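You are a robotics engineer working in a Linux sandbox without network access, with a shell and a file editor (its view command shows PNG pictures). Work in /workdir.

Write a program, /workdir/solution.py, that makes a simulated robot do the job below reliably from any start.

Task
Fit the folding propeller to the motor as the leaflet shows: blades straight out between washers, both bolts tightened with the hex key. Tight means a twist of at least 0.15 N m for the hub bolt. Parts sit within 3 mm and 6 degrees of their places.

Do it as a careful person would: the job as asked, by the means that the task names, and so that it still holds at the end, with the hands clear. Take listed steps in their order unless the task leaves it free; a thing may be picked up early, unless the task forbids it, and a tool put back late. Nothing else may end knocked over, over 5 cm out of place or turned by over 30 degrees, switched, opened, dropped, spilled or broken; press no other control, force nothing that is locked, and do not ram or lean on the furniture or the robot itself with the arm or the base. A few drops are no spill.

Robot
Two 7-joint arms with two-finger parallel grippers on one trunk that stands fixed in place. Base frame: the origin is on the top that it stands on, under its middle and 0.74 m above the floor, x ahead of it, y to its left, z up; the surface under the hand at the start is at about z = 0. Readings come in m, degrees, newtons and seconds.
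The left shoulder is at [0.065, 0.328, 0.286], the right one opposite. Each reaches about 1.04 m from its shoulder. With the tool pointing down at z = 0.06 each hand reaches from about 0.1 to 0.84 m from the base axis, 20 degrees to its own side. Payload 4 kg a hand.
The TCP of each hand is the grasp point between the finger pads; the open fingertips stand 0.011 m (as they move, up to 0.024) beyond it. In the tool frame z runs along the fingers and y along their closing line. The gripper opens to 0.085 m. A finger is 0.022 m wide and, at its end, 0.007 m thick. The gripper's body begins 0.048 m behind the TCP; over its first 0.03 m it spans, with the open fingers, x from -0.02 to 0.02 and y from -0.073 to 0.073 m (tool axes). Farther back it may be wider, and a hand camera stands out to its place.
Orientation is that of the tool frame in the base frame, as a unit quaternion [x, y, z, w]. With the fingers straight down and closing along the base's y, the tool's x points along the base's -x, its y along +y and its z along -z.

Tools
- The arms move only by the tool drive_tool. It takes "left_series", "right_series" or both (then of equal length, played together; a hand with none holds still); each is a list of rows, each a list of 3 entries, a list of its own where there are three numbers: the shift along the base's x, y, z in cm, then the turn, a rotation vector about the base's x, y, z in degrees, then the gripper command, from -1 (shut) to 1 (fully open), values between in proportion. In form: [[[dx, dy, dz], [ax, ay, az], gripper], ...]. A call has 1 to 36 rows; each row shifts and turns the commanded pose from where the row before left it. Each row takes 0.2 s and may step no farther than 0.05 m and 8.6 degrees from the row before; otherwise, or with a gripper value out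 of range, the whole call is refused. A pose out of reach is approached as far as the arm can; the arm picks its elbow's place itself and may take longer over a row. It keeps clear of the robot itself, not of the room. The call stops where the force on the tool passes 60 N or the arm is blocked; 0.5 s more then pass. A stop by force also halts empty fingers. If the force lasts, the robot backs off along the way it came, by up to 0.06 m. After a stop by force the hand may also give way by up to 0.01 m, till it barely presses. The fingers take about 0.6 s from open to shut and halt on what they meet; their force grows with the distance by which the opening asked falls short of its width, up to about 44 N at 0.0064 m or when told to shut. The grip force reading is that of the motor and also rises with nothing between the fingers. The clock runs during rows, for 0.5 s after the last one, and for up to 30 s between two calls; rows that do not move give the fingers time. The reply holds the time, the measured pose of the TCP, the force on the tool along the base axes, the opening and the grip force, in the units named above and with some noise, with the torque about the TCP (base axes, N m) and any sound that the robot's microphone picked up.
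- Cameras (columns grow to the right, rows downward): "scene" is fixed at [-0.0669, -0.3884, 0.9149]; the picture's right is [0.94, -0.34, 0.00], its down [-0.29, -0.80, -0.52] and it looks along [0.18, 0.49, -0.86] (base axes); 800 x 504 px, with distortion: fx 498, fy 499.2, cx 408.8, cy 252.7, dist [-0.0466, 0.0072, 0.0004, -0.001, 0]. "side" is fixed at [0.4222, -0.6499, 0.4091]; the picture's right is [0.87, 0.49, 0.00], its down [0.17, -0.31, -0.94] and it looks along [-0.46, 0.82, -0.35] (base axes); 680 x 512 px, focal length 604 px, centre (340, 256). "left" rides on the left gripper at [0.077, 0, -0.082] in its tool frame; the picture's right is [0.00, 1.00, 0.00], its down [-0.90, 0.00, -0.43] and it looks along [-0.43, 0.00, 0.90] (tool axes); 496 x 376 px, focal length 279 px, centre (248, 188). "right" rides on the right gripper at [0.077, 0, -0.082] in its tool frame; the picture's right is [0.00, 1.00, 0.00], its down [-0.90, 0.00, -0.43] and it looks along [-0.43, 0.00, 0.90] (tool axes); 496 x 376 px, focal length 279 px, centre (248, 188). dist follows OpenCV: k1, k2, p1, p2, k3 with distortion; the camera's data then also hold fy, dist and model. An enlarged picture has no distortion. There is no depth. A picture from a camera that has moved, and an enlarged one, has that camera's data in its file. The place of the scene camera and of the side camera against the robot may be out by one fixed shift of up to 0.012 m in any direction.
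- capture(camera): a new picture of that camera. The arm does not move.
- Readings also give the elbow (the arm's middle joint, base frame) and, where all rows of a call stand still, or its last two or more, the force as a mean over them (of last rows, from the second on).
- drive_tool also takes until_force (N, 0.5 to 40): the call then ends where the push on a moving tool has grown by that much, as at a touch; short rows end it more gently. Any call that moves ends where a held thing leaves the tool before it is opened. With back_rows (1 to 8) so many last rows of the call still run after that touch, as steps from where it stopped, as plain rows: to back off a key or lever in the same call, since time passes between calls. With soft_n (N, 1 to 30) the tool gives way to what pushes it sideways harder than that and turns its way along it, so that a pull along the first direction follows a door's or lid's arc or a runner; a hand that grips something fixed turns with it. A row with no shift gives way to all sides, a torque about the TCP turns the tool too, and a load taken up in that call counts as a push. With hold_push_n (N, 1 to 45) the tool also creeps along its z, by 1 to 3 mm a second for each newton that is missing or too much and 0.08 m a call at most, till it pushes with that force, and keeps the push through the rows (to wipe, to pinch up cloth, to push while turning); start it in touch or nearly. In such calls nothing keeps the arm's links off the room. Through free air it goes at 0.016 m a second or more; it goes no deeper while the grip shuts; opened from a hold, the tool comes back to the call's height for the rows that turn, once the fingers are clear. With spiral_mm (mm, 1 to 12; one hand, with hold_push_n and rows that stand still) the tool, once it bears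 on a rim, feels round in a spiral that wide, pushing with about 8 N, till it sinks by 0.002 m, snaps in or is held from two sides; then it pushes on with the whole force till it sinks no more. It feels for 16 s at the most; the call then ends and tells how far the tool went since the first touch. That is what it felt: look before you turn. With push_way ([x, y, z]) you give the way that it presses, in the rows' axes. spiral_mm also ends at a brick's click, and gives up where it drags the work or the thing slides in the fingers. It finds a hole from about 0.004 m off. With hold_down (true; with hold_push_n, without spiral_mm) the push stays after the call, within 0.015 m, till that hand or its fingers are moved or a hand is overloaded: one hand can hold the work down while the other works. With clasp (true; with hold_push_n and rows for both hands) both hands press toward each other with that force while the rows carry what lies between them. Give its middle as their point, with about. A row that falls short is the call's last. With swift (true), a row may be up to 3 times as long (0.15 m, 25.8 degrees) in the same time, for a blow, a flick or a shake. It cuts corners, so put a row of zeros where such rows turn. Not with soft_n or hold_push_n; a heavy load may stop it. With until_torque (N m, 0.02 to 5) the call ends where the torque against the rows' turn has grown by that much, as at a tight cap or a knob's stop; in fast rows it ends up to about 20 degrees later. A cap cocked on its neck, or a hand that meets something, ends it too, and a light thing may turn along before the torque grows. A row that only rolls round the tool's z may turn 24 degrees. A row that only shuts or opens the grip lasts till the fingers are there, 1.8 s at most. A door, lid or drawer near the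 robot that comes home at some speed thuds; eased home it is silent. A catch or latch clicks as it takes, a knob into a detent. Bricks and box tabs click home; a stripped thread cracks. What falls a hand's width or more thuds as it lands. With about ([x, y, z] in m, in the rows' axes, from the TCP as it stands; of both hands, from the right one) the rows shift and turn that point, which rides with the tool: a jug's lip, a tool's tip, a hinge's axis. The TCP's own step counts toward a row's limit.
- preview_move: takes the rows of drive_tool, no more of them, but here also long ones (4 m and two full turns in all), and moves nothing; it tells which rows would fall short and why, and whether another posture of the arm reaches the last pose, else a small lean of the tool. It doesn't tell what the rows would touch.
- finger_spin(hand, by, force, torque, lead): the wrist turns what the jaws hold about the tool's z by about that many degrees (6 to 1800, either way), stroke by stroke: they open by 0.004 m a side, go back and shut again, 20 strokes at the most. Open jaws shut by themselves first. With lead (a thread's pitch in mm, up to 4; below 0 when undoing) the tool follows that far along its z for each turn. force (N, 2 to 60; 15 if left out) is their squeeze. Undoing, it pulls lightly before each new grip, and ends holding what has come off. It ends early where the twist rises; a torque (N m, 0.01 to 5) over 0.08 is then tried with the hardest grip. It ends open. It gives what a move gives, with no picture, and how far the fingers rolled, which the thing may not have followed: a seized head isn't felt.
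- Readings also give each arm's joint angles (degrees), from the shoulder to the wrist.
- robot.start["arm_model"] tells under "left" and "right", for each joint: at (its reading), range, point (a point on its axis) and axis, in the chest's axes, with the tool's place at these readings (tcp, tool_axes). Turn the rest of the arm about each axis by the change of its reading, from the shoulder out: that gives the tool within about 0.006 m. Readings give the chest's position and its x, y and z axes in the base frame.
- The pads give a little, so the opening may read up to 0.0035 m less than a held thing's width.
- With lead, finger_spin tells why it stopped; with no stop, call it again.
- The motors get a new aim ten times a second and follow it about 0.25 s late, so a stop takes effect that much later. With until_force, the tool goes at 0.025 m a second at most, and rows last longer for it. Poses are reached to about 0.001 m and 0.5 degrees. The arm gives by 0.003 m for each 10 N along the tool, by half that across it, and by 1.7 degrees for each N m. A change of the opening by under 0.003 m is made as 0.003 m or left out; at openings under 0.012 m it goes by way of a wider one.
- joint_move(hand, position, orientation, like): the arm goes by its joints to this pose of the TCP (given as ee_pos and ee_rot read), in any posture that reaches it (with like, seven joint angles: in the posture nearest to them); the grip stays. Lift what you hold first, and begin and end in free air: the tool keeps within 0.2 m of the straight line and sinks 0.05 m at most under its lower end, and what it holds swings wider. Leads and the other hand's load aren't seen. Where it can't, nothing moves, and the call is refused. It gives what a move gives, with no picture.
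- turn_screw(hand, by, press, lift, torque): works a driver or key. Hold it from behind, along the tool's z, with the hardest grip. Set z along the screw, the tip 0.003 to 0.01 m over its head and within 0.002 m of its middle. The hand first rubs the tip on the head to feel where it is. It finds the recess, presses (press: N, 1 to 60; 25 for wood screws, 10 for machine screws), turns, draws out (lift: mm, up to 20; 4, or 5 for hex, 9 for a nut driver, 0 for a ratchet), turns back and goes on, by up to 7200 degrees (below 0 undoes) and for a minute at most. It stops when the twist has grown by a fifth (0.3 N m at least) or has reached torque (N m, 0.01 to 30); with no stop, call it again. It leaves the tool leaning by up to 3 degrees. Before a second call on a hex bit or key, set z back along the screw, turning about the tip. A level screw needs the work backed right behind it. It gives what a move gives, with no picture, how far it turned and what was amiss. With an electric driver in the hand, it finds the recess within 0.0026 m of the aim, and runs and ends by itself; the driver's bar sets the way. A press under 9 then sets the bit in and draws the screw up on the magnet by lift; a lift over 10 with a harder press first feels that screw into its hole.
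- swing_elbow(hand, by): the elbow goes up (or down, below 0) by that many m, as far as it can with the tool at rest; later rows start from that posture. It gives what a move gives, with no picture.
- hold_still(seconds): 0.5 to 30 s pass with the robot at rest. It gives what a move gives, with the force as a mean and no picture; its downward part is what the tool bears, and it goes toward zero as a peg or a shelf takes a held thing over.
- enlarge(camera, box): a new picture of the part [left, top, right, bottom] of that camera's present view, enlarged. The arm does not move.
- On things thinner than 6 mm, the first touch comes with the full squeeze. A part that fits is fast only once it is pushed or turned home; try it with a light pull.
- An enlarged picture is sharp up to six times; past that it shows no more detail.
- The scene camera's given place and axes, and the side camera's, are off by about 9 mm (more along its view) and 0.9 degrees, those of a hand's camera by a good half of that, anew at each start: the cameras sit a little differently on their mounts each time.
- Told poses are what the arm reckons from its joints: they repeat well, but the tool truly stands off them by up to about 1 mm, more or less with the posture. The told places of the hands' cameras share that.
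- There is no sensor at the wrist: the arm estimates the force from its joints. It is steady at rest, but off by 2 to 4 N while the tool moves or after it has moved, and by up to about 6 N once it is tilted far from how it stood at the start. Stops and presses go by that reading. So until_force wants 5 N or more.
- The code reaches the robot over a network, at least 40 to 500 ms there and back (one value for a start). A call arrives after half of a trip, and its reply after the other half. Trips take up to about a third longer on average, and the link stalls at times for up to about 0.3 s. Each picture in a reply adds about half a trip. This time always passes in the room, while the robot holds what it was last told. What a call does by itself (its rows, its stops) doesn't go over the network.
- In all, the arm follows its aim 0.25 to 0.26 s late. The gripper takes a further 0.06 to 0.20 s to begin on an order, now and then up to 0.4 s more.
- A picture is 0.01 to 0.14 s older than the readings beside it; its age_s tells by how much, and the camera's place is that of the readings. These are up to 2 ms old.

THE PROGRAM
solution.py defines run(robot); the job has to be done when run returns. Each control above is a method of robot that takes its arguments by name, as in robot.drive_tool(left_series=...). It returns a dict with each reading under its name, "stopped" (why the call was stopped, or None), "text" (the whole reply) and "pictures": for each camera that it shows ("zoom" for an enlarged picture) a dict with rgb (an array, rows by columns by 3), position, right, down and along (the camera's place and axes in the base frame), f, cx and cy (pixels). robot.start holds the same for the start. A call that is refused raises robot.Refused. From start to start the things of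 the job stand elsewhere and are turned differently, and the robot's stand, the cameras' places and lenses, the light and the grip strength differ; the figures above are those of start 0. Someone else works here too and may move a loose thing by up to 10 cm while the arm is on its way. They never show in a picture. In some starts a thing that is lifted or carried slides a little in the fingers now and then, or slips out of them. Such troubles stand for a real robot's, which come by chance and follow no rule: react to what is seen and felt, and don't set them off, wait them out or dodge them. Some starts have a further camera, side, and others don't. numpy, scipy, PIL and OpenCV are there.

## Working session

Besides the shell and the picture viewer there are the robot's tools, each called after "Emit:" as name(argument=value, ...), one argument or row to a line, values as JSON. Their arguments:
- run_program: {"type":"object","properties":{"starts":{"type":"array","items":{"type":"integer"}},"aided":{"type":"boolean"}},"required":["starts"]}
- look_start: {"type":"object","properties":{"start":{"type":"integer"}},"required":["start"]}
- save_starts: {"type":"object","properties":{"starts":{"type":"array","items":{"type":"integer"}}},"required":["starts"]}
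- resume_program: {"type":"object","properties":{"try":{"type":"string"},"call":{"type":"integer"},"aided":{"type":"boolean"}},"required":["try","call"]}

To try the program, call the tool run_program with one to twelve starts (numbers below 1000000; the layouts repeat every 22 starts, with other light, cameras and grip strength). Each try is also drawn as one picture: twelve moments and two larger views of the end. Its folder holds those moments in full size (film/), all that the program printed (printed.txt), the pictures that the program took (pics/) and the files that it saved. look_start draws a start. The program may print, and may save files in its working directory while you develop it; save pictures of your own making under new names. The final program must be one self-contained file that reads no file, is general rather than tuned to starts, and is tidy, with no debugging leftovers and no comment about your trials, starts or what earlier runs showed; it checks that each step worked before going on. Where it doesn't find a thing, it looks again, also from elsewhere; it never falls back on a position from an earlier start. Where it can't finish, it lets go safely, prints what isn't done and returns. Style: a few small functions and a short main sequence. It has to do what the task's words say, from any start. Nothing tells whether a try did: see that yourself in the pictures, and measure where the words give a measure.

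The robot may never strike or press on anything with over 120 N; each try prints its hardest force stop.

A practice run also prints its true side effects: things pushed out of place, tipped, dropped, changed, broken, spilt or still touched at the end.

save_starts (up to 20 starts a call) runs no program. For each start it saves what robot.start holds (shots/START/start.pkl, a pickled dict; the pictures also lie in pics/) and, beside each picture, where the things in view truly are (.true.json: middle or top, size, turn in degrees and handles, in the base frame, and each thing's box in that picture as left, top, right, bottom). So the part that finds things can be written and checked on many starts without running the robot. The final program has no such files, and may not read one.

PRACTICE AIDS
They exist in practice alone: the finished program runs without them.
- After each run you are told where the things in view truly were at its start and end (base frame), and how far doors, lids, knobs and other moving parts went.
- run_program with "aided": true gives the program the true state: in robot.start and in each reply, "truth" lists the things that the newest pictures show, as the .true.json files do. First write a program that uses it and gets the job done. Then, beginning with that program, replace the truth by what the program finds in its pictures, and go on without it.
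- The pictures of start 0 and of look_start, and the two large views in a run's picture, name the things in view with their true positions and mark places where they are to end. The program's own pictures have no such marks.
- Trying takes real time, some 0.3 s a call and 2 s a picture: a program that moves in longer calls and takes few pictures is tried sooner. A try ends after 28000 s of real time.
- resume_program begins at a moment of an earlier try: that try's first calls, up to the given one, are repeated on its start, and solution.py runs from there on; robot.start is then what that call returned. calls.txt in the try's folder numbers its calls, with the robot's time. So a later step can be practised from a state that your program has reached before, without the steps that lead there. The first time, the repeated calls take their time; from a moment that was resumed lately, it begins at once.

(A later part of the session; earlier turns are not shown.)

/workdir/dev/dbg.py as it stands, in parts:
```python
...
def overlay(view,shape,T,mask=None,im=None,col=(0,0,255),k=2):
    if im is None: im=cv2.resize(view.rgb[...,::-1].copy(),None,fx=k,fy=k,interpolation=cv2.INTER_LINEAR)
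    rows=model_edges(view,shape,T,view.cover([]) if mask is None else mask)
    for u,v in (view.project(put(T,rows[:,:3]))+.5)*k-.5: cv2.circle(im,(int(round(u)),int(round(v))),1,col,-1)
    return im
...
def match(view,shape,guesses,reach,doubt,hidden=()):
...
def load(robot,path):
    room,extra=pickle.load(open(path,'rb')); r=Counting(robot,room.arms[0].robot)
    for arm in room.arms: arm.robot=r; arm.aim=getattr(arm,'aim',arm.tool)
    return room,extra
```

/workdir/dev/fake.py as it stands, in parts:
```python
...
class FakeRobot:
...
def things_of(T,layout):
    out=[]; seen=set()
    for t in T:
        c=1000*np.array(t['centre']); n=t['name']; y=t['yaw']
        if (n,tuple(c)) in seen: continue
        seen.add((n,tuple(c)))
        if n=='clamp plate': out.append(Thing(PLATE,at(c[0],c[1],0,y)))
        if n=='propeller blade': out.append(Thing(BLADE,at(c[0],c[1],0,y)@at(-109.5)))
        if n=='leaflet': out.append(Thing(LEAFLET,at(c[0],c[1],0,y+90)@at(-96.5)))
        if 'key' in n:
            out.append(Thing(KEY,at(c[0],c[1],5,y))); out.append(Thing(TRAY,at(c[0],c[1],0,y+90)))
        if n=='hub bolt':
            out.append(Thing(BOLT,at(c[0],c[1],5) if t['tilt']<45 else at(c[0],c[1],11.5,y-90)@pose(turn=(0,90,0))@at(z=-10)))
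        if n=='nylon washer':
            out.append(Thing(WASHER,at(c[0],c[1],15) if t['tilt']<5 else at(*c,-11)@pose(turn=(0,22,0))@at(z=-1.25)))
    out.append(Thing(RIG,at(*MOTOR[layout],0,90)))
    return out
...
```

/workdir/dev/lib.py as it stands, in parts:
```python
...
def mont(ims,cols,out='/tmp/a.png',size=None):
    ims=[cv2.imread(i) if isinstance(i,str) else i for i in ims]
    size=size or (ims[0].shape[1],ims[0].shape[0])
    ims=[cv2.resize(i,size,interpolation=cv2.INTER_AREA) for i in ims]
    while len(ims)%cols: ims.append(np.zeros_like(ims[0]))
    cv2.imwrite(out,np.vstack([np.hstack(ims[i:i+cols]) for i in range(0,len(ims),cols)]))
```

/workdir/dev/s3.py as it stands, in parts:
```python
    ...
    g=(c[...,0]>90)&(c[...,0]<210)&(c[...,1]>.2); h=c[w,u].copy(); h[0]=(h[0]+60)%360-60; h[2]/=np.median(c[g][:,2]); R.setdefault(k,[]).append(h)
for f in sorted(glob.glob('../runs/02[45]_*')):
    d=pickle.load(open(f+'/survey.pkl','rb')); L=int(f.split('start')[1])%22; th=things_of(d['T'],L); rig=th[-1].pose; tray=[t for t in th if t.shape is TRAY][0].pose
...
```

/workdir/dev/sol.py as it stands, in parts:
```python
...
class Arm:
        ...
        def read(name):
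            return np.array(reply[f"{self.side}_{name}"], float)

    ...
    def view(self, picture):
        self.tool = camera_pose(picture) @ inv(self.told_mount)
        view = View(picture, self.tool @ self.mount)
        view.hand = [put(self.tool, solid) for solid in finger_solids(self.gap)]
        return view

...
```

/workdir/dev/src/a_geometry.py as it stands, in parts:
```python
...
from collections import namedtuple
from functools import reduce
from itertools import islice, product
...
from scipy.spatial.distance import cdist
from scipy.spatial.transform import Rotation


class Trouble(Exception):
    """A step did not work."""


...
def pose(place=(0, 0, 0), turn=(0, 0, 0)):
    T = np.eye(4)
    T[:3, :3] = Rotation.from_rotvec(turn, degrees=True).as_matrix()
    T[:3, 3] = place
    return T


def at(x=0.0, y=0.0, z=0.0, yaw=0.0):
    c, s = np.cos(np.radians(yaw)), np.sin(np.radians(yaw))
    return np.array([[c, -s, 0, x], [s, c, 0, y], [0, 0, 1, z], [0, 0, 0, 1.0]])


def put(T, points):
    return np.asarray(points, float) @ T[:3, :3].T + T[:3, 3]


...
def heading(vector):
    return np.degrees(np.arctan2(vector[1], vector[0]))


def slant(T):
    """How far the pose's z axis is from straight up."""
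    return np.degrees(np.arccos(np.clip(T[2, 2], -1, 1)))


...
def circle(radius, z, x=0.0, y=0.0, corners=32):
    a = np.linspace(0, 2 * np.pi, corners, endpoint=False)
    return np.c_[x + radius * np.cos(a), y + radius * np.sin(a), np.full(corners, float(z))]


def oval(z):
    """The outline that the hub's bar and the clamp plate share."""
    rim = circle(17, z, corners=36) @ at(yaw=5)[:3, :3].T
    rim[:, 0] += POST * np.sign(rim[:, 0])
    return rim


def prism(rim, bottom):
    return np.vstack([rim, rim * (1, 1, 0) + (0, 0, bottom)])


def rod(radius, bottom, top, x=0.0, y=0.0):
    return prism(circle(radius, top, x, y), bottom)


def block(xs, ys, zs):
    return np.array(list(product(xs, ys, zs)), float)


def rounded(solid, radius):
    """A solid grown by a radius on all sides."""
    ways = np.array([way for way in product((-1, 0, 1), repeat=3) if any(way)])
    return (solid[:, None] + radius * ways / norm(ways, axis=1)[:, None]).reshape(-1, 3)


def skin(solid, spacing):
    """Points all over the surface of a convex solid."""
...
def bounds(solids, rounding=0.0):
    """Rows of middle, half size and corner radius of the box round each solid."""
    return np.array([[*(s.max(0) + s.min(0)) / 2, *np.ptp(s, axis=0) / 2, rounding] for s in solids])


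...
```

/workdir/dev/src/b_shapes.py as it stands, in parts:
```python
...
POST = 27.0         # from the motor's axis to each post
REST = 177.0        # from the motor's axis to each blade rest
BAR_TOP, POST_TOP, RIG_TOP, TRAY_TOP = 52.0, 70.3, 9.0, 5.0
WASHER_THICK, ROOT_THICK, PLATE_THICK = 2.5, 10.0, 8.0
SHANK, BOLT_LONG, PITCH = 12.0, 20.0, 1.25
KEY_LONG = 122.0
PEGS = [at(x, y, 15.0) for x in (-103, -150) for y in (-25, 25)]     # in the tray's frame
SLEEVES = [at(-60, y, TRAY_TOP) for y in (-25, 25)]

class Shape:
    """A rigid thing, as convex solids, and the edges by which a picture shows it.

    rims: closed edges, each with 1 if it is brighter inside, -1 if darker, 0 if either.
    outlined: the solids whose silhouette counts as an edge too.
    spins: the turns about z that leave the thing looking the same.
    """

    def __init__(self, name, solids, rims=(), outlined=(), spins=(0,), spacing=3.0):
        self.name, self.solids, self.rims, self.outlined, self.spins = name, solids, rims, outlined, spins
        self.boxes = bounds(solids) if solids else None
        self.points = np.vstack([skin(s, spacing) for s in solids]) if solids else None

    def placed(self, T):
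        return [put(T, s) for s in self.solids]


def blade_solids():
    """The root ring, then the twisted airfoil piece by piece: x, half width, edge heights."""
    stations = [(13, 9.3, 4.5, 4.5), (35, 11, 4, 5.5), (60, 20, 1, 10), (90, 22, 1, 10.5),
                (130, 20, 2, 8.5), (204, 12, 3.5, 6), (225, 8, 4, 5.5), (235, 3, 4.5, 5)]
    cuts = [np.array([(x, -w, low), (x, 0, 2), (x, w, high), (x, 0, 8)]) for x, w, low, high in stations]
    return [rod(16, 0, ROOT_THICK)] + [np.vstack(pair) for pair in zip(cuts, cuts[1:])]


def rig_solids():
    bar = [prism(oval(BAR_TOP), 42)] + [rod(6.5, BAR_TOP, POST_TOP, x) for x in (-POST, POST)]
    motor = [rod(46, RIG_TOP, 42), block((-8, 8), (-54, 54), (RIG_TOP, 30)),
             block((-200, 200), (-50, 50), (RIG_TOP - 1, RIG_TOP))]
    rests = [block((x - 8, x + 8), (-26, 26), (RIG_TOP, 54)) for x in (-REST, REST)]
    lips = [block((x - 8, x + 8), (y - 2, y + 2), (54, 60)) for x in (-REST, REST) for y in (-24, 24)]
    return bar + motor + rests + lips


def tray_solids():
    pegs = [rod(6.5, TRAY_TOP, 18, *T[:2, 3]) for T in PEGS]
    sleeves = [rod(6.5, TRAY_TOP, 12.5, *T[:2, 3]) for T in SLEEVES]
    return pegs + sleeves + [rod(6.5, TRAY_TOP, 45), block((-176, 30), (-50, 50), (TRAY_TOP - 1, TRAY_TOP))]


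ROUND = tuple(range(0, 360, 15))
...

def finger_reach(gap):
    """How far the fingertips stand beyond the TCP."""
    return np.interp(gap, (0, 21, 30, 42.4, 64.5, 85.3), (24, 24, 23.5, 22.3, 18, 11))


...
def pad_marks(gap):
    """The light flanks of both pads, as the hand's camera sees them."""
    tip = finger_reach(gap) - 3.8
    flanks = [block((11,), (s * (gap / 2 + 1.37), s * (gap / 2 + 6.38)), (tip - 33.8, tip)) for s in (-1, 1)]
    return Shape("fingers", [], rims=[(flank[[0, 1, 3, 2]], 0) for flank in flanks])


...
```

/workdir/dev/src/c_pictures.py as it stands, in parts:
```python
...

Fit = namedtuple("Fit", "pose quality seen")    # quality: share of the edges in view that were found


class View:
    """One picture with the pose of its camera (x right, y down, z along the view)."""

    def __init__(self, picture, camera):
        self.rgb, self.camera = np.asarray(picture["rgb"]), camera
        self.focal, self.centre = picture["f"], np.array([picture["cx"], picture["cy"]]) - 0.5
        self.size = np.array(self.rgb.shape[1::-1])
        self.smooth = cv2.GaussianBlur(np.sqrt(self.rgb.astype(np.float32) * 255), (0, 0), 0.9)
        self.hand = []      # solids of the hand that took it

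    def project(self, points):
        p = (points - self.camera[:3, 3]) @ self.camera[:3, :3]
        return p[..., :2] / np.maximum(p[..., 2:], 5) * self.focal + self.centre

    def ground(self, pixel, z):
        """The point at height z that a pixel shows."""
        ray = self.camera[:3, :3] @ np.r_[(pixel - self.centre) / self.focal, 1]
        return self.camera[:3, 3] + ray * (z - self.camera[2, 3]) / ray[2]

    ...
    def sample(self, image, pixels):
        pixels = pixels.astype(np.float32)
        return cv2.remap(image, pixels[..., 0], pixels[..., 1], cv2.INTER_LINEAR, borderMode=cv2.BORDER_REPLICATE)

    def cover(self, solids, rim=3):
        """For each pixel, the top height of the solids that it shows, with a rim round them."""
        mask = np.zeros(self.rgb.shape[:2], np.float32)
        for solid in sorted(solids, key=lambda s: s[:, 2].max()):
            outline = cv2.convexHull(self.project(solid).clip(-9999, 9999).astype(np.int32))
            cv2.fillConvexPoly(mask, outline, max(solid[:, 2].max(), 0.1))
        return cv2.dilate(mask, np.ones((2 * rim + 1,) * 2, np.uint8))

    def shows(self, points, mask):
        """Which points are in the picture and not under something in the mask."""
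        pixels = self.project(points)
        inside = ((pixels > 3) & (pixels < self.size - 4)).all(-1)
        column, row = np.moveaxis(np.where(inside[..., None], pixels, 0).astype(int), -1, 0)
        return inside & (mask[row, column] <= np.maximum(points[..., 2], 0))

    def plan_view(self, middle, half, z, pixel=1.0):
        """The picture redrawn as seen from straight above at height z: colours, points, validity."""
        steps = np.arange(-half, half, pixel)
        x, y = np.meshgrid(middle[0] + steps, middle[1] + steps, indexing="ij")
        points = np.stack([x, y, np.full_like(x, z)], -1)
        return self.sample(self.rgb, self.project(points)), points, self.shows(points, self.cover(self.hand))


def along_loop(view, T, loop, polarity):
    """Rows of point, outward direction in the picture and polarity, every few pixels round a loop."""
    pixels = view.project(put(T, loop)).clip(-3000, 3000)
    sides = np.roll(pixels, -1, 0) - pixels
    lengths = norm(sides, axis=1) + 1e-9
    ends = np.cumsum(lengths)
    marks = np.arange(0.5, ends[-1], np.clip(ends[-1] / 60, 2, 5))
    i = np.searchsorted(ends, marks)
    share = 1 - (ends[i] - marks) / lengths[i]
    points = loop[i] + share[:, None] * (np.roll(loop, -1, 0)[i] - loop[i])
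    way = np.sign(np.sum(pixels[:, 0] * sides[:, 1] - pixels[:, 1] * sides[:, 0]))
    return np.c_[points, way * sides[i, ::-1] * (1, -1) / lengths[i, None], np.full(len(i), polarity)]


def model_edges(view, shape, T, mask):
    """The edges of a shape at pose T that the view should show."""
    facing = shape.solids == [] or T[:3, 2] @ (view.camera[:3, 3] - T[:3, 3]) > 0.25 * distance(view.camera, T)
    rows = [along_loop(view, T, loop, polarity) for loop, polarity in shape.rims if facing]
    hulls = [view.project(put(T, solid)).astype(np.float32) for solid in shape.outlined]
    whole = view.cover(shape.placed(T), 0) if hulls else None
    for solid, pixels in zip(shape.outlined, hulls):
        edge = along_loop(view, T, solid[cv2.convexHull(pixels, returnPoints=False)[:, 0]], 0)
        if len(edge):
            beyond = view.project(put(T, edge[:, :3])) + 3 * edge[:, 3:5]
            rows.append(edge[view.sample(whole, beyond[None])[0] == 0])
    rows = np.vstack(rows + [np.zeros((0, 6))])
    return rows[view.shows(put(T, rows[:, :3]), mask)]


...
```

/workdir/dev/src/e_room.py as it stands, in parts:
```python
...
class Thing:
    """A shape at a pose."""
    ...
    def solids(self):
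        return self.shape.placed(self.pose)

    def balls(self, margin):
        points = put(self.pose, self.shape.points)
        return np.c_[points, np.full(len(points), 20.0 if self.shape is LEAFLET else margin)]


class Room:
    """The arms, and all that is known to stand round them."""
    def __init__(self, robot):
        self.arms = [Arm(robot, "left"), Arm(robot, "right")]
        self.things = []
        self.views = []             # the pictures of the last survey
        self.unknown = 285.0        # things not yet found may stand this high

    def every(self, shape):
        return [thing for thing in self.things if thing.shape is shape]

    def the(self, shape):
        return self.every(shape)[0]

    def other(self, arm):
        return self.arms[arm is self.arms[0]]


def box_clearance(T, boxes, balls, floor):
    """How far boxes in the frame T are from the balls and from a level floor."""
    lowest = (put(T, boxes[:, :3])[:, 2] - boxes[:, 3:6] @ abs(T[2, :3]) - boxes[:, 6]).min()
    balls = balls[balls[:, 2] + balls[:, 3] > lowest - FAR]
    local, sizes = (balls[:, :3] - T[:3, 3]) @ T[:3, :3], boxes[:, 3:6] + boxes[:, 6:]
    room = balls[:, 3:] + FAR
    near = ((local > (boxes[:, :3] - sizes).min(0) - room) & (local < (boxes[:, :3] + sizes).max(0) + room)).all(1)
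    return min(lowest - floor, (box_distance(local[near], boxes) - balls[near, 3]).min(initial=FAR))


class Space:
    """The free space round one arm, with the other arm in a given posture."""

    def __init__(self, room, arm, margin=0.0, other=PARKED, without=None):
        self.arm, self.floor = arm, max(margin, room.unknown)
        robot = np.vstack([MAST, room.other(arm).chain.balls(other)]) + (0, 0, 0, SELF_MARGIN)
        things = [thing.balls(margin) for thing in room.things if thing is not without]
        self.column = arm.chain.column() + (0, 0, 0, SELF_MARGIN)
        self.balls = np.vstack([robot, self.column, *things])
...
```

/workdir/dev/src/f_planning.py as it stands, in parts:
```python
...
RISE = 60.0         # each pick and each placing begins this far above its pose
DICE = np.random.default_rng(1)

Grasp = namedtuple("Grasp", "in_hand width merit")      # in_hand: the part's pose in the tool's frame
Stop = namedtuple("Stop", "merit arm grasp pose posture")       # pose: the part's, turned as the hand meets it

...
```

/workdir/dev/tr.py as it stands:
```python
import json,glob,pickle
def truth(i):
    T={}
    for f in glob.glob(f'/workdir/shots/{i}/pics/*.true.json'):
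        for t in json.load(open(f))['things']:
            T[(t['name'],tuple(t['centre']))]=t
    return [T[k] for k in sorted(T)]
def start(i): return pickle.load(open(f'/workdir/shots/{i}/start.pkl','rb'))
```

View /tmp/a.png

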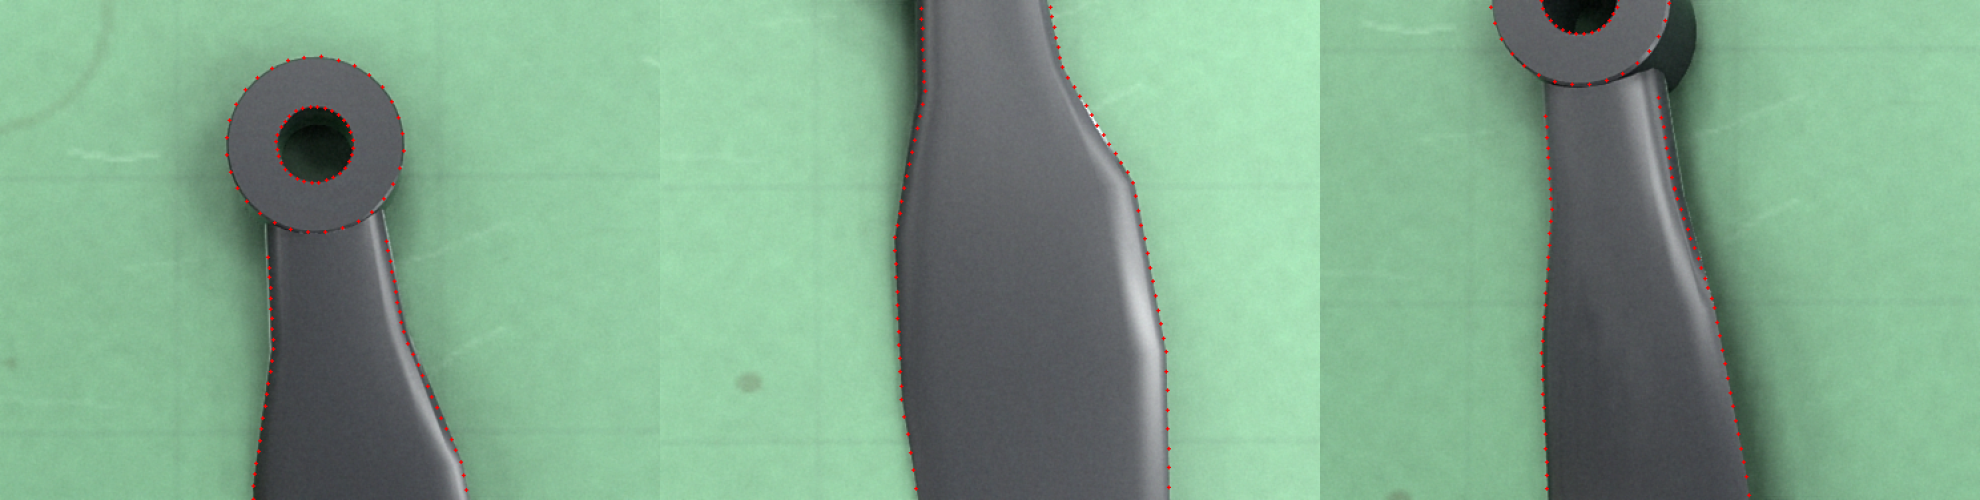

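```bash
cd /workdir/dev; python3 - <<'E'
import re
p='src/b_shapes.py'; s=open(p).read()
a=s.index('class Shape'); b=s.index('def finger_reach')
s=s[:a]+'''class Shape:
    """A rigid thing, as convex solids, and the edges and colours by which a picture shows it.

    rims: closed edges, each with 1 if it is brighter inside, -1 if darker, 0 if either.
    outlined: the solids whose silhouette counts as an edge too.
    paint: pairs of a colour and points that show it. A search begins from the first colour.
    spins: the turns about z that leave the thing looking the same.
    """

    def __init__(self, name, solids=(), rims=(), outlined=(), paint=(), spins=(0,), spacing=3.0):
        self.name, self.solids, self.rims, self.outlined = name, solids, rims, outlined
        self.paint, self.spins = paint, spins
        self.boxes = bounds(solids) if solids else None
        self.points = np.vstack([skin(s, spacing) for s in solids]) if solids else None

    def placed(self, T):
        return [put(T, s) for s in self.solids]


def blade_solids():
    """The root ring, then the airfoil between stations of x, half chord, half thickness, twist and height."""
    stations = [(13, 10.7, 3, 0, 6), (35, 12.1, 2.7, 7, 6), (60, 20, 2.5, 17, 6.3), (90, 22, 2.2, 15, 6),
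                (130, 20, 1.9, 11, 5.3), (170, 16.6, 1.5, 8, 4.6), (207, 12.2, 1.2, 4, 4.2),
                (227.5, 8, 1, 3, 4), (234.5, 3.3, 0.8, 3, 4)]
    cuts = [put(pose((x, 0, z), (twist, 0, 0)), circle(1, 0, corners=12)[:, ::-1] * (0, chord, thick))
            for x, chord, thick, twist, z in stations]
    return [rod(16, 0, ROOT_THICK)] + [np.vstack(pair) for pair in zip(cuts, cuts[1:])]


def rig_solids():
    """The base plate, the motor with its bar and posts, and the blade rests with their lips."""
    motor = [block((-200, 200), (-50, 50), (RIG_TOP - 1, RIG_TOP)), rod(46, RIG_TOP, 42),
             block((-8, 8), (-54, 54), (RIG_TOP, 30))]
    bar = [prism(oval(BAR_TOP), 42)] + [rod(6.5, BAR_TOP, POST_TOP, x) for x in (-POST, POST)]
    rests = [block((x - 8, x + 8), (-26, 26), (RIG_TOP, 54)) for x in (-REST, REST)]
    lips = [block((x - 8, x + 8), (y - 2, y + 2), (54, 60)) for x in (-REST, REST) for y in (-24, 24)]
    return motor + bar + rests + lips


def tray_solids():
    """The base plate, the key's tube, the washers' pegs and the bolts' sleeves."""
    pegs = [rod(6.5, TRAY_TOP, 18, *T[:2, 3]) for T in PEGS]
    sleeves = [rod(6.5, TRAY_TOP, SLEEVE_TOP, *T[:2, 3]) for T in SLEEVES]
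    return [block((-176, 30), (-50, 50), (TRAY_TOP - 1, TRAY_TOP)), rod(6.5, TRAY_TOP, TUBE_TOP)] + pegs + sleeves


def frame(xs, ys, z):
    return block(xs, ys, (z,))[[0, 1, 3, 2]]


def leaflet_face(heights, ys):
    return np.array([(0.7 * z, y, z) for z in heights for y in ys], float)


ROUND = tuple(range(0, 360, 15))
BOLT_SOLIDS = [rod(6.5, SHANK, BOLT_LONG), np.vstack([rod(3.9, 1.2, SHANK), circle(2.8, 0)])]
KEY_SOLIDS = [rounded(block((-35, 35), (-4, 4), (KEY_LONG - 13, KEY_LONG - 5)), 5), rod(3.2, 0, KEY_LONG - 18)]
ALONG = np.linspace(-1, 1, 9)

WASHER = Shape("washer", [rod(15, 0, WASHER_THICK)], spins=ROUND,
               rims=[(circle(15, WASHER_THICK), 1), (circle(7, WASHER_THICK), -1)])
BLADE = Shape("blade", blade_solids(), outlined=blade_solids()[1:], spacing=4,
              rims=[(circle(6.9, ROOT_THICK), 0), (circle(16, ROOT_THICK), 0)],
              paint=[("orange", block((209, 216, 223), (-4, 4), (5,))), ("dark", circle(11, ROOT_THICK, corners=8)),
                     ("dark", block(120 + 75 * ALONG, (-9, 0, 9), (6,)))])
PLATE = Shape("clamp plate", [prism(oval(PLATE_THICK), 0)], spins=(0, 180),
              rims=[(oval(PLATE_THICK), 0)] + [(circle(4.3, PLATE_THICK, x), 0) for x in (-POST, POST)],
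              paint=[("red", block(34 * ALONG, (-10, 10), (PLATE_THICK,))), ("red", block((-39, 39), (-3, 3), (PLATE_THICK,)))])
BOLT = Shape("bolt", BOLT_SOLIDS, rims=[(circle(6.45, BOLT_LONG), 0)], outlined=BOLT_SOLIDS, spins=ROUND, spacing=2)
KEY = Shape("hex key", KEY_SOLIDS, outlined=KEY_SOLIDS, spins=(0, 180),
            paint=[("blue", block(35 * ALONG, (-4, 4), (KEY_LONG - 3,)))])
RIG = Shape("motor", rig_solids(), spacing=4,
            rims=[(frame((-200, 200), (-50, 50), RIG_TOP), 0), (oval(BAR_TOP), 1)],
            paint=[("yellow", block((x - 4, x + 4), 20 * ALONG, (54,))) for x in (-REST, REST)])
HUB = Shape("hub", rims=[(oval(BAR_TOP), 1)] + [(circle(4.7, POST_TOP, x), -1) for x in (-POST, POST)])
TRAY = Shape("tray", tray_solids(), rims=[(frame((-176, 30), (-50, 50), TRAY_TOP), 0)],
             paint=[("blue", block((-3, 3), (-3, 3), (TRAY_TOP + KEY_LONG - 3,))),
                    ("grey", block(-95 + 75 * ALONG, (-44, 0, 44), (TRAY_TOP,))),
                    ("green", block(-95 + 75 * ALONG, (-58, 58), (0,)))])
LEAFLET = Shape("leaflet", [np.vstack([leaflet_face((0, 265), (-210, 210)), block((185,), (-210, 210), (0,))])], spacing=20,
                paint=[("grey", leaflet_face((3, 8, 16, 40), np.linspace(-206, 206, 22))),
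                       ("grey", leaflet_face((4, 10, 20, 40, 70, 100), (-206, -200, 200, 206))),
                       ("green", block((-4, -9, -18), np.linspace(-206, 206, 22), (0,))),
                       ("green", block((-2, 3), (-235, -222, -214, 214, 222, 235), (0,)))])


'''+s[b:]
s=s.replace('BAR_TOP, POST_TOP, RIG_TOP, TRAY_TOP = 52.0, 70.3, 9.0, 5.0','BAR_TOP, POST_TOP, RIG_TOP = 52.0, 70.3, 9.0\nTRAY_TOP, SLEEVE_TOP, TUBE_TOP = 5.0, 12.5, 45.0')
s=s.replace('Shape("fingers", [], rims','Shape("fingers", rims')
open(p,'w').write(s)
p='src/c_pictures.py'; s=open(p).read()
s=s.replace('''        self.hand = []      # solids of the hand that took it
''','''        self.hand = []      # solids of the robot that stand in the way

    @cached_property
    def colours(self):
        """For each colour, the pixels that show it."""
        hue, strength, value = cv2.split(cv2.cvtColor(cv2.blur(self.rgb, (2, 2)) / np.float32(255), cv2.COLOR_RGB2HSV))
        found = {name: ((hue - low) % 360 < high - low) & (strength > least) for name, (low, high, least) in HUES.items()}
        dark = value < 0.75 * np.median(value[found["green"]] if found["green"].any() else value)
        found.update(dark=dark & (strength < 0.25) & ~found["green"], grey=~dark & (strength < 0.17))
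        return {name: pixels.astype(np.float32) for name, pixels in found.items()}
''')
s=s.replace('''were found

''','''were found
HUES = {"red": (-14, 10, 0.55), "orange": (11, 33, 0.5), "yellow": (37, 60, 0.5), "green": (100, 160, 0.17),
        "blue": (205, 235, 0.45)}       # from, to, least saturation

''',1)
a=s.index('    def plan_view'); b=s.index('def along_loop')
s=s[:a].rstrip()+'\n\n\n'+s[b:]
s=s.replace('facing = shape.solids == [] or','facing = not shape.solids or')
s+='''def agreement(views, shape, poses):
    """For each of many poses, how well the colours in the views agree with the shape's paint."""
    shares, masks = [], [view.cover(view.hand, 5) for view in views]
    for colour, marks in shape.paint:
        points = marks @ poses[:, :3, :3].transpose(0, 2, 1) + poses[:, None, :3, 3]
        seen = np.array([view.shows(points, mask) for view, mask in zip(views, masks)])
        right = np.array([view.sample(view.colours[colour], view.project(points)) for view in views])
        shares.append((seen * right).sum((0, 2)) / np.maximum(seen.sum((0, 2)), 0.5 * len(marks)))
    return np.mean(shares, 0)


def best_painted(views, shape, poses, spread):
    """The pose near any of the given ones that agrees best with the colours, after its agreement."""
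    for scale in spread * np.array([1, 0.5, 0.25, 0.1]):
        best = np.array(poses)[np.argsort(agreement(views, shape, np.array(poses)))[-8:]]
        poses = [T @ at(*DICE.normal(0, scale, 4) * (1, 1, 0, 0.3)) for T in best for _ in range(30)] + list(best)
    scores = agreement(views, shape, np.array(poses))
    return scores.max(), poses[np.argmax(scores)]


'''
open(p,'w').write(s)
p='src/a_geometry.py'; s=open(p).read()
s=s.replace('from functools import reduce','from functools import cached_property, reduce')
s=s.replace('''class Trouble''','''DICE = np.random.default_rng(1)


class Trouble''',1).replace('import Rotation\n\n\nDICE','import Rotation\n\nDICE')
open(p,'w').write(s)
p='src/f_planning.py'; s=open(p).read()
s=s.replace('DICE = np.random.default_rng(1)\n','')
open(p,'w').write(s)
E
cat >> src/g_finding.py <<'E'


FLAT = (6, 6, 0.2, 0.05, 0.05, 4)       # the doubt in the pose of a thing that lies on a known level


def blobs(view, colour, z):
    """The middles of the patches of a colour that are as large as a fingernail, taken to be at height z."""
    _, _, stats, middles = cv2.connectedComponentsWithStats(view.colours[colour].astype(np.uint8))
    points = [view.ground(middle, z) for middle in middles[1:]]
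    return [p for p, area in zip(points, stats[1:, 4]) if 150 < area / view.scale(p) ** 2 < 4000]


def painted_things(room, views, shape, z=0.0):
    """The things of a painted shape that the views show on the table, the clearest first."""
    colour, marks = shape.paint[0]
    seeds, fits = [p for view in views for p in blobs(view, colour, marks[0, 2] + z)], []
    for seed in filter(room.on_table, seeds):
        poses = [at(*seed, yaw) @ at(*-marks.mean(0)) for yaw in range(0, 360, 3)]
        if agreement(views, shape, np.array(poses)).max() > 0.65:
            score, T = best_painted(views, shape, poses, 3)
            fit = max((match(view, shape, [T], 5, FLAT) for view in views), key=lambda f: f.quality * min(f.seen, 100))
            if score > 0.75 and fit.quality > 0.6:
                fits.append((score + fit.quality, Thing(shape, fit.pose)))
    return [thing for _, thing in sorted(fits, key=lambda fit: -fit[0])]


def find_leaflet(room, views):
    """The leaflet stands behind the motor, on the side to which the tray has the key."""
    behind = at(*room.the(RIG).pose[:3, 3], heading(room.the(TRAY).pose[:, 0]))
    poses = [behind @ at(*DICE.uniform((40, -220, 0, -35), (320, 220, 0, 35))) for _ in range(5000)]
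    score, T = best_painted(views, LEAFLET, poses, 14)
    return [Thing(LEAFLET, T)] if score > 0.7 else []


def table_outline(views):
    """The corners of the green top, as far as the views show it."""
    pixels = [np.argwhere(cv2.erode(view.colours["green"], np.ones((7, 7))))[::7, ::-1] for view in views]
    return cv2.convexHull(np.float32([view.ground(p, 0)[:2] for view, some in zip(views, pixels) for p in some]))


def spots(view, mask, size):
    """The pixels where something of about this size stands out from its ground, the plainest first."""
    span = size * view.scale(view.ground(view.centre, 0))
    odd = norm(view.rgb - cv2.medianBlur(view.rgb, 2 * int(1.2 * span) + 1).astype(np.float32), axis=2)
    odd = cv2.GaussianBlur(odd * (mask <= RIG_TOP), (0, 0), span / 4)
    peaks = np.argwhere((odd == cv2.dilate(odd, np.ones((int(span / 1.5),) * 2))) & (odd > 9))
    return sorted(peaks[:, ::-1], key=lambda p: -odd[p[1], p[0]])[:10]


def lying(shape, place):
    """The poses in which a washer or a bolt may have come to rest about a place, each with its doubt."""
    if shape is BOLT:
        return [([at(*place, yaw) @ pose((-10, 0, 6.5), (0, 90, 0)) for yaw in ROUND], FLAT)]
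    leaning = [at(*place, yaw) @ pose((0, 0, 5.6), (0, 22, 0)) for yaw in ROUND[::3]]
    return [([at(*place)], FLAT)] + [([T], (6, 6, 1, 5, 5, 1)) for T in leaning]


def small_things(room, view, shape):
    """The washers or bolts that an enlarged view shows and that are not yet known."""
    found, seats = [], PEGS if shape is WASHER else SLEEVES
    for seat in (room.the(TRAY).pose @ T for T in seats):
        fit = match(view, shape, [seat], 3, FLAT)
        bore = view.sample(view.colours["dark"], view.project(put(seat, circle(3, SLEEVE_TOP - TRAY_TOP)))[None])
        if fit.quality > 0.7 and (shape is WASHER or bore.mean() < 0.5):
            found.append(Thing(shape, fit.pose))
    hidden = [solid for thing in room.things + found for solid in thing.solids()]
    for pixel in spots(view, view.cover(view.hand + hidden), 30 if shape is WASHER else 18):
        place = view.ground(pixel, 8) * (1, 1, 0)
        place[2] = room.level(place)
        if room.on_table(place):
            fit = max((match(view, shape, poses, 9, doubt, hidden) for poses, doubt in lying(shape, place)),
                      key=lambda f: f.quality * (f.seen > 25))
            print("   spot", shape.name, place.round(), round(fit.quality, 2), fit.seen, round(slant(fit.pose)))
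            if fit.quality > 0.75:
                found.append(Thing(shape, fit.pose))
    return found
E
python3 - <<'E'
p='/workdir/dev/src/e_room.py'; s=open(p).read()
s=s.replace('''        self.views = []             # the pictures of the last survey
''','''        self.table = None           # the corners of the top
''')
s=s.replace('''        return self.arms[arm is self.arms[0]]
''','''        return self.arms[arm is self.arms[0]]

    def add(self, things):
        """Takes in those of the things that are not known yet."""
        for thing in things:
            if all(norm(thing.middle() - known.middle()) > 12 for known in self.every(thing.shape)):
                self.things.append(thing)

    def on_table(self, point, margin=-10.0):
        return cv2.pointPolygonTest(self.table, (float(point[0]), float(point[1])), True) > margin

    def level(self, point):
        """The height of the table, the rig's plate or the tray under a point."""
        plates = [(put(inv(base.pose), point), base.shape.boxes[0]) for base in self.every(RIG) + self.every(TRAY)]
        return max([box[2] + box[5] for p, box in plates if (abs(p - box[:3]) < box[3:6])[:2].all()], default=0.0)

    def robot_solids(self):
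        """The parts of the robot that stand on the table."""
        columns = [rod(52, 0, 330, *arm.chain.shoulder[:2]) for arm in self.arms]
        return columns + [rod(52, 0, 45), block((-120, 67), (-32, 32), (85, 112)), rod(40, 0, 90)]
''')
s=s.replace('''    def balls(self, margin):''','''    def middle(self):
        return put(self.pose, self.shape.points.mean(0))

    def balls(self, margin):''')
open(p,'w').write(s)
E
sed -i 's/^FLAT = .*$//' src/h_handling.py; python3 build.py; cat > s4.py <<'E'
import sys; sys.path.insert(0,'/workdir/dev')
from dbg import *
from fake import *
import lib,glob
ims=[]
for f in sys.argv[1:]:
    d=pickle.load(open(f+'/survey.pkl','rb')); L=int(f.split('start')[1])%22; true=things_of(d['T'],L)
    room=Room(FakeRobot(L)); V=[v for t,s,v in d['V'] if t=='wide']; t0=time.time()
    for v in V: v.hand=v.hand+room.robot_solids()
    room.table=table_outline(V)
    room.add(painted_things(room,V,RIG)[:1]); room.add(painted_things(room,V,TRAY)[:1]); room.add(painted_things(room,V,KEY,TRAY_TOP)[:1])
    if room.every(RIG) and room.every(TRAY): room.add(find_leaflet(room,V))
    for sh in (BLADE,PLATE): room.add(painted_things(room,V,sh))
    t1=time.time()
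    for sh in (WASHER,BOLT): room.add(small_things(room,d['V'][-1][2],sh))
    o=[]
    for t in room.things:
        c=[k for k in true if k.shape is t.shape]
        if not c: o.append(t.shape.name+str(t.pose[:2,3].round())); continue
        k=min(c,key=lambda k:norm(k.middle()-t.middle())); e=norm(k.middle()-t.middle()); ax=2 if t.shape is BOLT and slant(t.pose)>45 else 0
        a=(heading(t.pose[:,ax])-heading(k.pose[:,ax])+90)%180-90
        o.append('%s %.1f'%(t.shape.name[:4],e)+(' %+.1f°'%a if ax or t.shape.spins is not ROUND else ''))
    print(L,'%.0f+%.0fs'%(t1-t0,time.time()-t1),'OK ' if [len(room.every(s)) for s in (RIG,TRAY,KEY,LEAFLET,BLADE,PLATE,WASHER,BOLT)]==[1,1,1,1,2,1,4,2] else 'BAD',', '.join(o))
    for _,_,v in d['V']:
        im=v.rgb[...,::-1].copy()
        for t in room.things:
            for s in t.solids(): cv2.polylines(im,[cv2.convexHull(v.project(s).clip(-3000,3000).astype(np.int32))],True,(255,0,255),1)
        im[v.cover(v.hand,5)>0]//=2; ims.append(im)
lib.mont(ims[:20],5,size=(396,300))
E
python3 s4.py ../runs/024_start{0,1,2,8}
```

```text
   spot washer [ 125. -200.    0.] 0.57 46 23
   spot washer [ 100. -216.    0.] 0.4 48 23
   spot washer [  73. -229.    0.] 0.32 47 18
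   spot washer [ 172. -111.    5.] 0.34 98 20
   spot washer [ 36. -46.   0.] 0.38 40 0
   spot washer [10. -9.  0.] 0.68 38 23
   spot washer [ 81. -53.   5.] 0.26 69 28
   spot washer [ 174. -146.    5.] 0.23 95 25
   spot washer [  33. -145.    5.] 0.36 76 26
   spot washer [ 230. -149.    5.] 0.27 15 0
   spot bolt [  98. -220.    0.] 0.72 18 90
   spot bolt [ 170. -109.    5.] 0.8 51 90
   spot bolt [ 131. -193.    0.] 0.53 17 90
   spot bolt [ 36. -46.   0.] 0.61 41 90
   spot bolt [  76. -233.    0.] 0.72 18 90
   spot bolt [  32. -146.    5.] 0.53 45 90
   spot bolt [  65. -226.    0.] 0.64 14 90
   spot bolt [ 230. -148.    5.] 0.0 10 90
   spot bolt [31. -5.  0.] 0.6 55 90
   spot bolt [ 17. -20.   0.] 0.66 44 90
0 3+4s OK  moto 3.4 -0.4°, tray 0.5 -0.2°, hex  0.9 -0.1°, leaf 4.2 +0.7°, blad 2.2 +0.6°, blad 1.9 +0.3°, clam 0.6 -0.0°, wash 0.8, wash 0.8, wash 0.9, wash 0.8, bolt 0.8, bolt 2.9 -85.1°
   spot washer [134. 564.   5.] 0.32 96 15
   spot washer [152. 611.   5.] 0.36 96 22
   spot washer [165. 554.   5.] 0.22 95 25
   spot washer [162. 647.   5.] 0.21 95 27
   spot washer [185. 452.   0.] 0.24 34 22
   spot washer [266. 554.   5.] 0.31 65 21
   spot washer [266. 645.   5.] 0.31 64 21
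   spot washer [ 69. 650.   5.] 0.14 28 22
   spot washer [268. 600.   5.] 0.14 65 23
   spot washer [220. 551.   5.] 0.28 69 23
   spot bolt [131. 560.   5.] 0.73 52 90
   spot bolt [152. 610.   5.] 0.78 49 90
   spot bolt [268. 553.   5.] 0.42 60 90
   spot bolt [268. 644.   5.] 0.49 59 90
   spot bolt [188. 452.   0.] 0.0 10 90
   spot bolt [165. 649.   5.] 0.35 55 90
   spot bolt [160. 551.   5.] 0.46 54 90
   spot bolt [ 69. 647.   5.] 0.85 13 90
   spot bolt [216. 649.   5.] 0.38 53 90
   spot bolt [ 69. 551.   5.] 0.67 12 90
1 3+4s BAD moto 2.8 -0.3°, tray 3.0 -0.3°, hex  1.4 -0.2°, leaflet[-32. 328.], blad 1.2 +0.3°, blad 0.3 +0.4°, clam 2.0 +0.2°, wash 0.9, wash 1.0, wash 1.0, wash 1.0, bolt 20.0, bolt 21.2, bolt 2.2 +88.9°, bolt 102.5 -49.4°
   spot washer [122. -69.   5.] 0.96 85 18
   spot washer [165. -78.   5.] 0.31 84 25
   spot washer [ 35. -46.   0.] 0.32 37 0
   spot washer [  9. -31.   0.] 0.35 26 23
   spot washer [ 22. -18.   0.] 0.47 73 27
   spot washer [ 88. -52.   5.] 0.21 97 22
   spot washer [188. -52.   5.] 0.15 97 0
   spot washer [ 170. -146.    5.] 0.16 95 26
   spot washer [  34. -144.    5.] 0.27 77 25
   spot washer [51. 10.  0.] 0.25 97 21
   spot bolt [165. -80.   5.] 0.69 55 90
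   spot bolt [ 35. -46.   0.] 0.65 40 90
   spot bolt [32. -5.  0.] 0.64 56 90
   spot bolt [ 17. -20.   0.] 0.7 23 90
   spot bolt [  33. -145.    5.] 0.44 45 90
   spot bolt [ 83. -50.   5.] 0.41 54 90
   spot bolt [230. -52.   5.] 0.0 10 90
   spot bolt [143. -51.   5.] 0.36 42 90
   spot bolt [ 230. -147.    0.] 0.0 5 90
   spot bolt [52. 10.  0.] 0.63 54 90
2 2+3s BAD moto 2.0 -0.5°, tray 3.5 +0.2°, hex  1.0 -0.7°, leaf 0.6 +0.7°, blad 1.9 +0.3°, blad 1.5 +0.2°, clam 2.8 +0.4°, wash 1.1, wash 1.3, wash 1.2, wash 1.0, bolt 0.9
   spot washer [182. 118.   5.] 0.33 93 25
   spot washer [316.  55.   5.] 0.31 72 29
   spot washer [215. 148.   5.] 0.2 85 26
   spot washer [316. 146.   5.] 0.24 76 23
   spot washer [215.  51.   5.] 0.22 81 25
   spot washer [118. 149.   0.] 0.17 36 22
   spot washer [319. 102.   5.] 0.2 66 24
   spot washer [241.  99.   5.] 0.12 65 21
   spot washer [270.  50.   0.] 0.35 46 23
   spot washer [288.  99.   5.] 0.2 66 23
   spot bolt [178. 116.   5.] 0.69 55 90
   spot bolt [318.  54.   5.] 0.47 45 90
   spot bolt [318. 146.   5.] 0.42 59 90
   spot bolt [193. 149.   5.] 0.35 54 90
   spot bolt [218. 150.   5.] 0.33 55 90
   spot bolt [118. 148.   0.] 0.71 14 90
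   spot bolt [270.  50.   0.] 0.45 47 90
   spot bolt [216.  49.   0.] 0.4 42 90
   spot bolt [269. 151.   5.] 0.43 54 90
   spot bolt [239. -46.   0.] 0.7 20 90
8 2+4s BAD moto 1.3 -0.2°, tray 3.5 -0.0°, hex  0.5 -0.2°, leaflet[ -47. -271.], blad 1.5 +0.3°, clam 3.7 +1.2°, wash 0.3, wash 0.4, wash 0.4, wash 0.3, bolt 22.5, bolt 0.2
```

View /tmp/a.png

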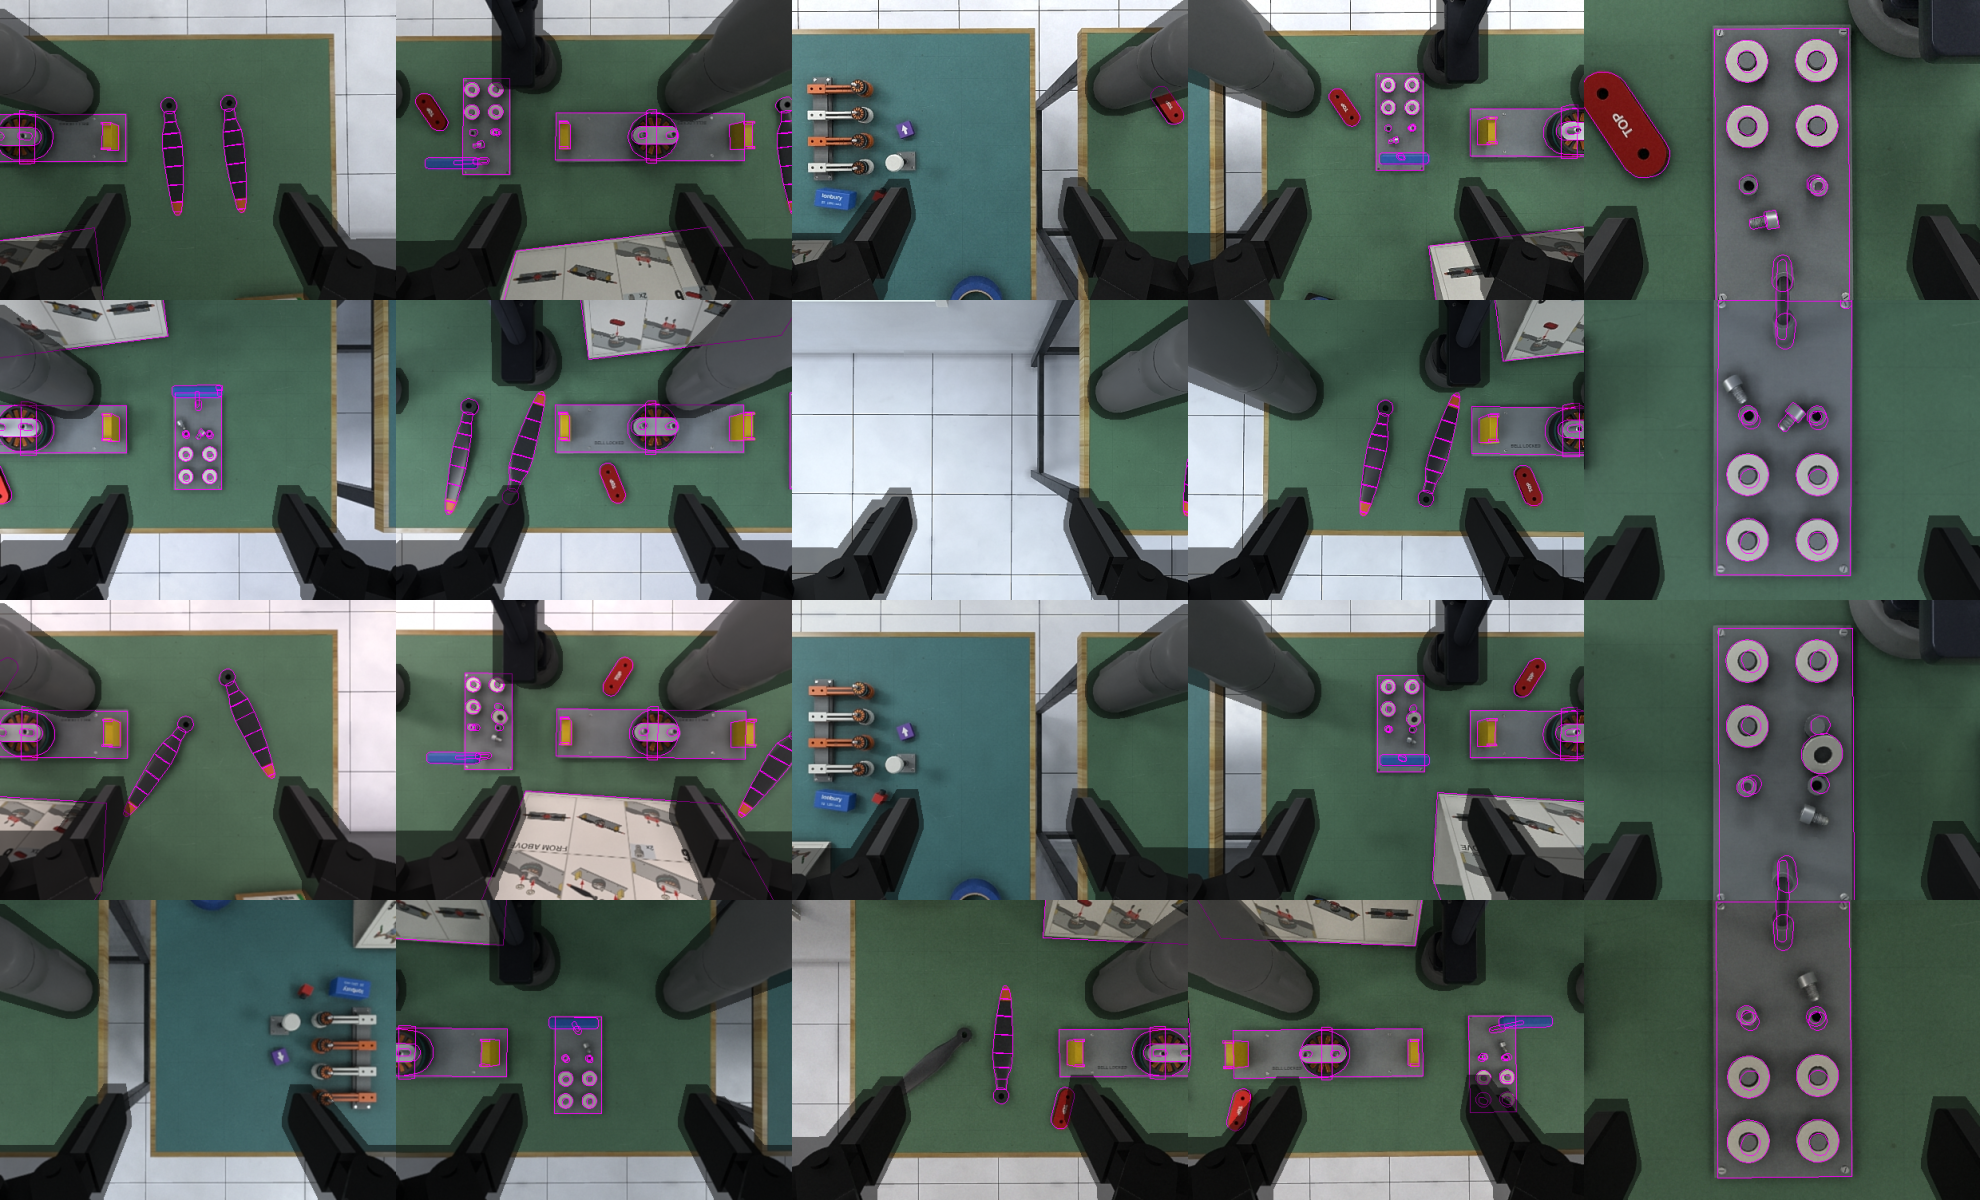

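```bash
cd /workdir/dev; sed -i "s/at(c\[0\],c\[1\],11.5,y-90)/at(c[0],c[1],11.5,y+180)/" fake.py; cat > s5.py <<'E'
from dbg import *
from fake import *
import lib,glob
ims=[]
for f in sorted(glob.glob('../runs/02[45]_*')):
    d=pickle.load(open(f+'/survey.pkl','rb')); L=int(f.split('start')[1])%22; true=things_of(d['T'],L); v=d['V'][-1][2]
    seen=[]
    for t in true:
        if t.shape is BOLT and (slant(t.pose)>45 or L in(0,8,4)) and all(norm(t.middle()-s)>5 for s in seen):
            seen.append(t.middle()); fit=sol.match(v,BOLT,[t.pose],3,FLAT); im=overlay(v,BOLT,fit.pose,k=4); u,w=(4*v.project(t.middle())).astype(int)
            im=np.pad(im,((160,160),(160,160),(0,0)))[w:w+320,u:u+320].copy(); cv2.putText(im,'%d q%.2f'%(L,fit.quality),(5,20),0,.7,(0,255,255),2); ims.append(im)
lib.mont(ims,6)
E
python3 s5.py
```

```text
(no output)
```

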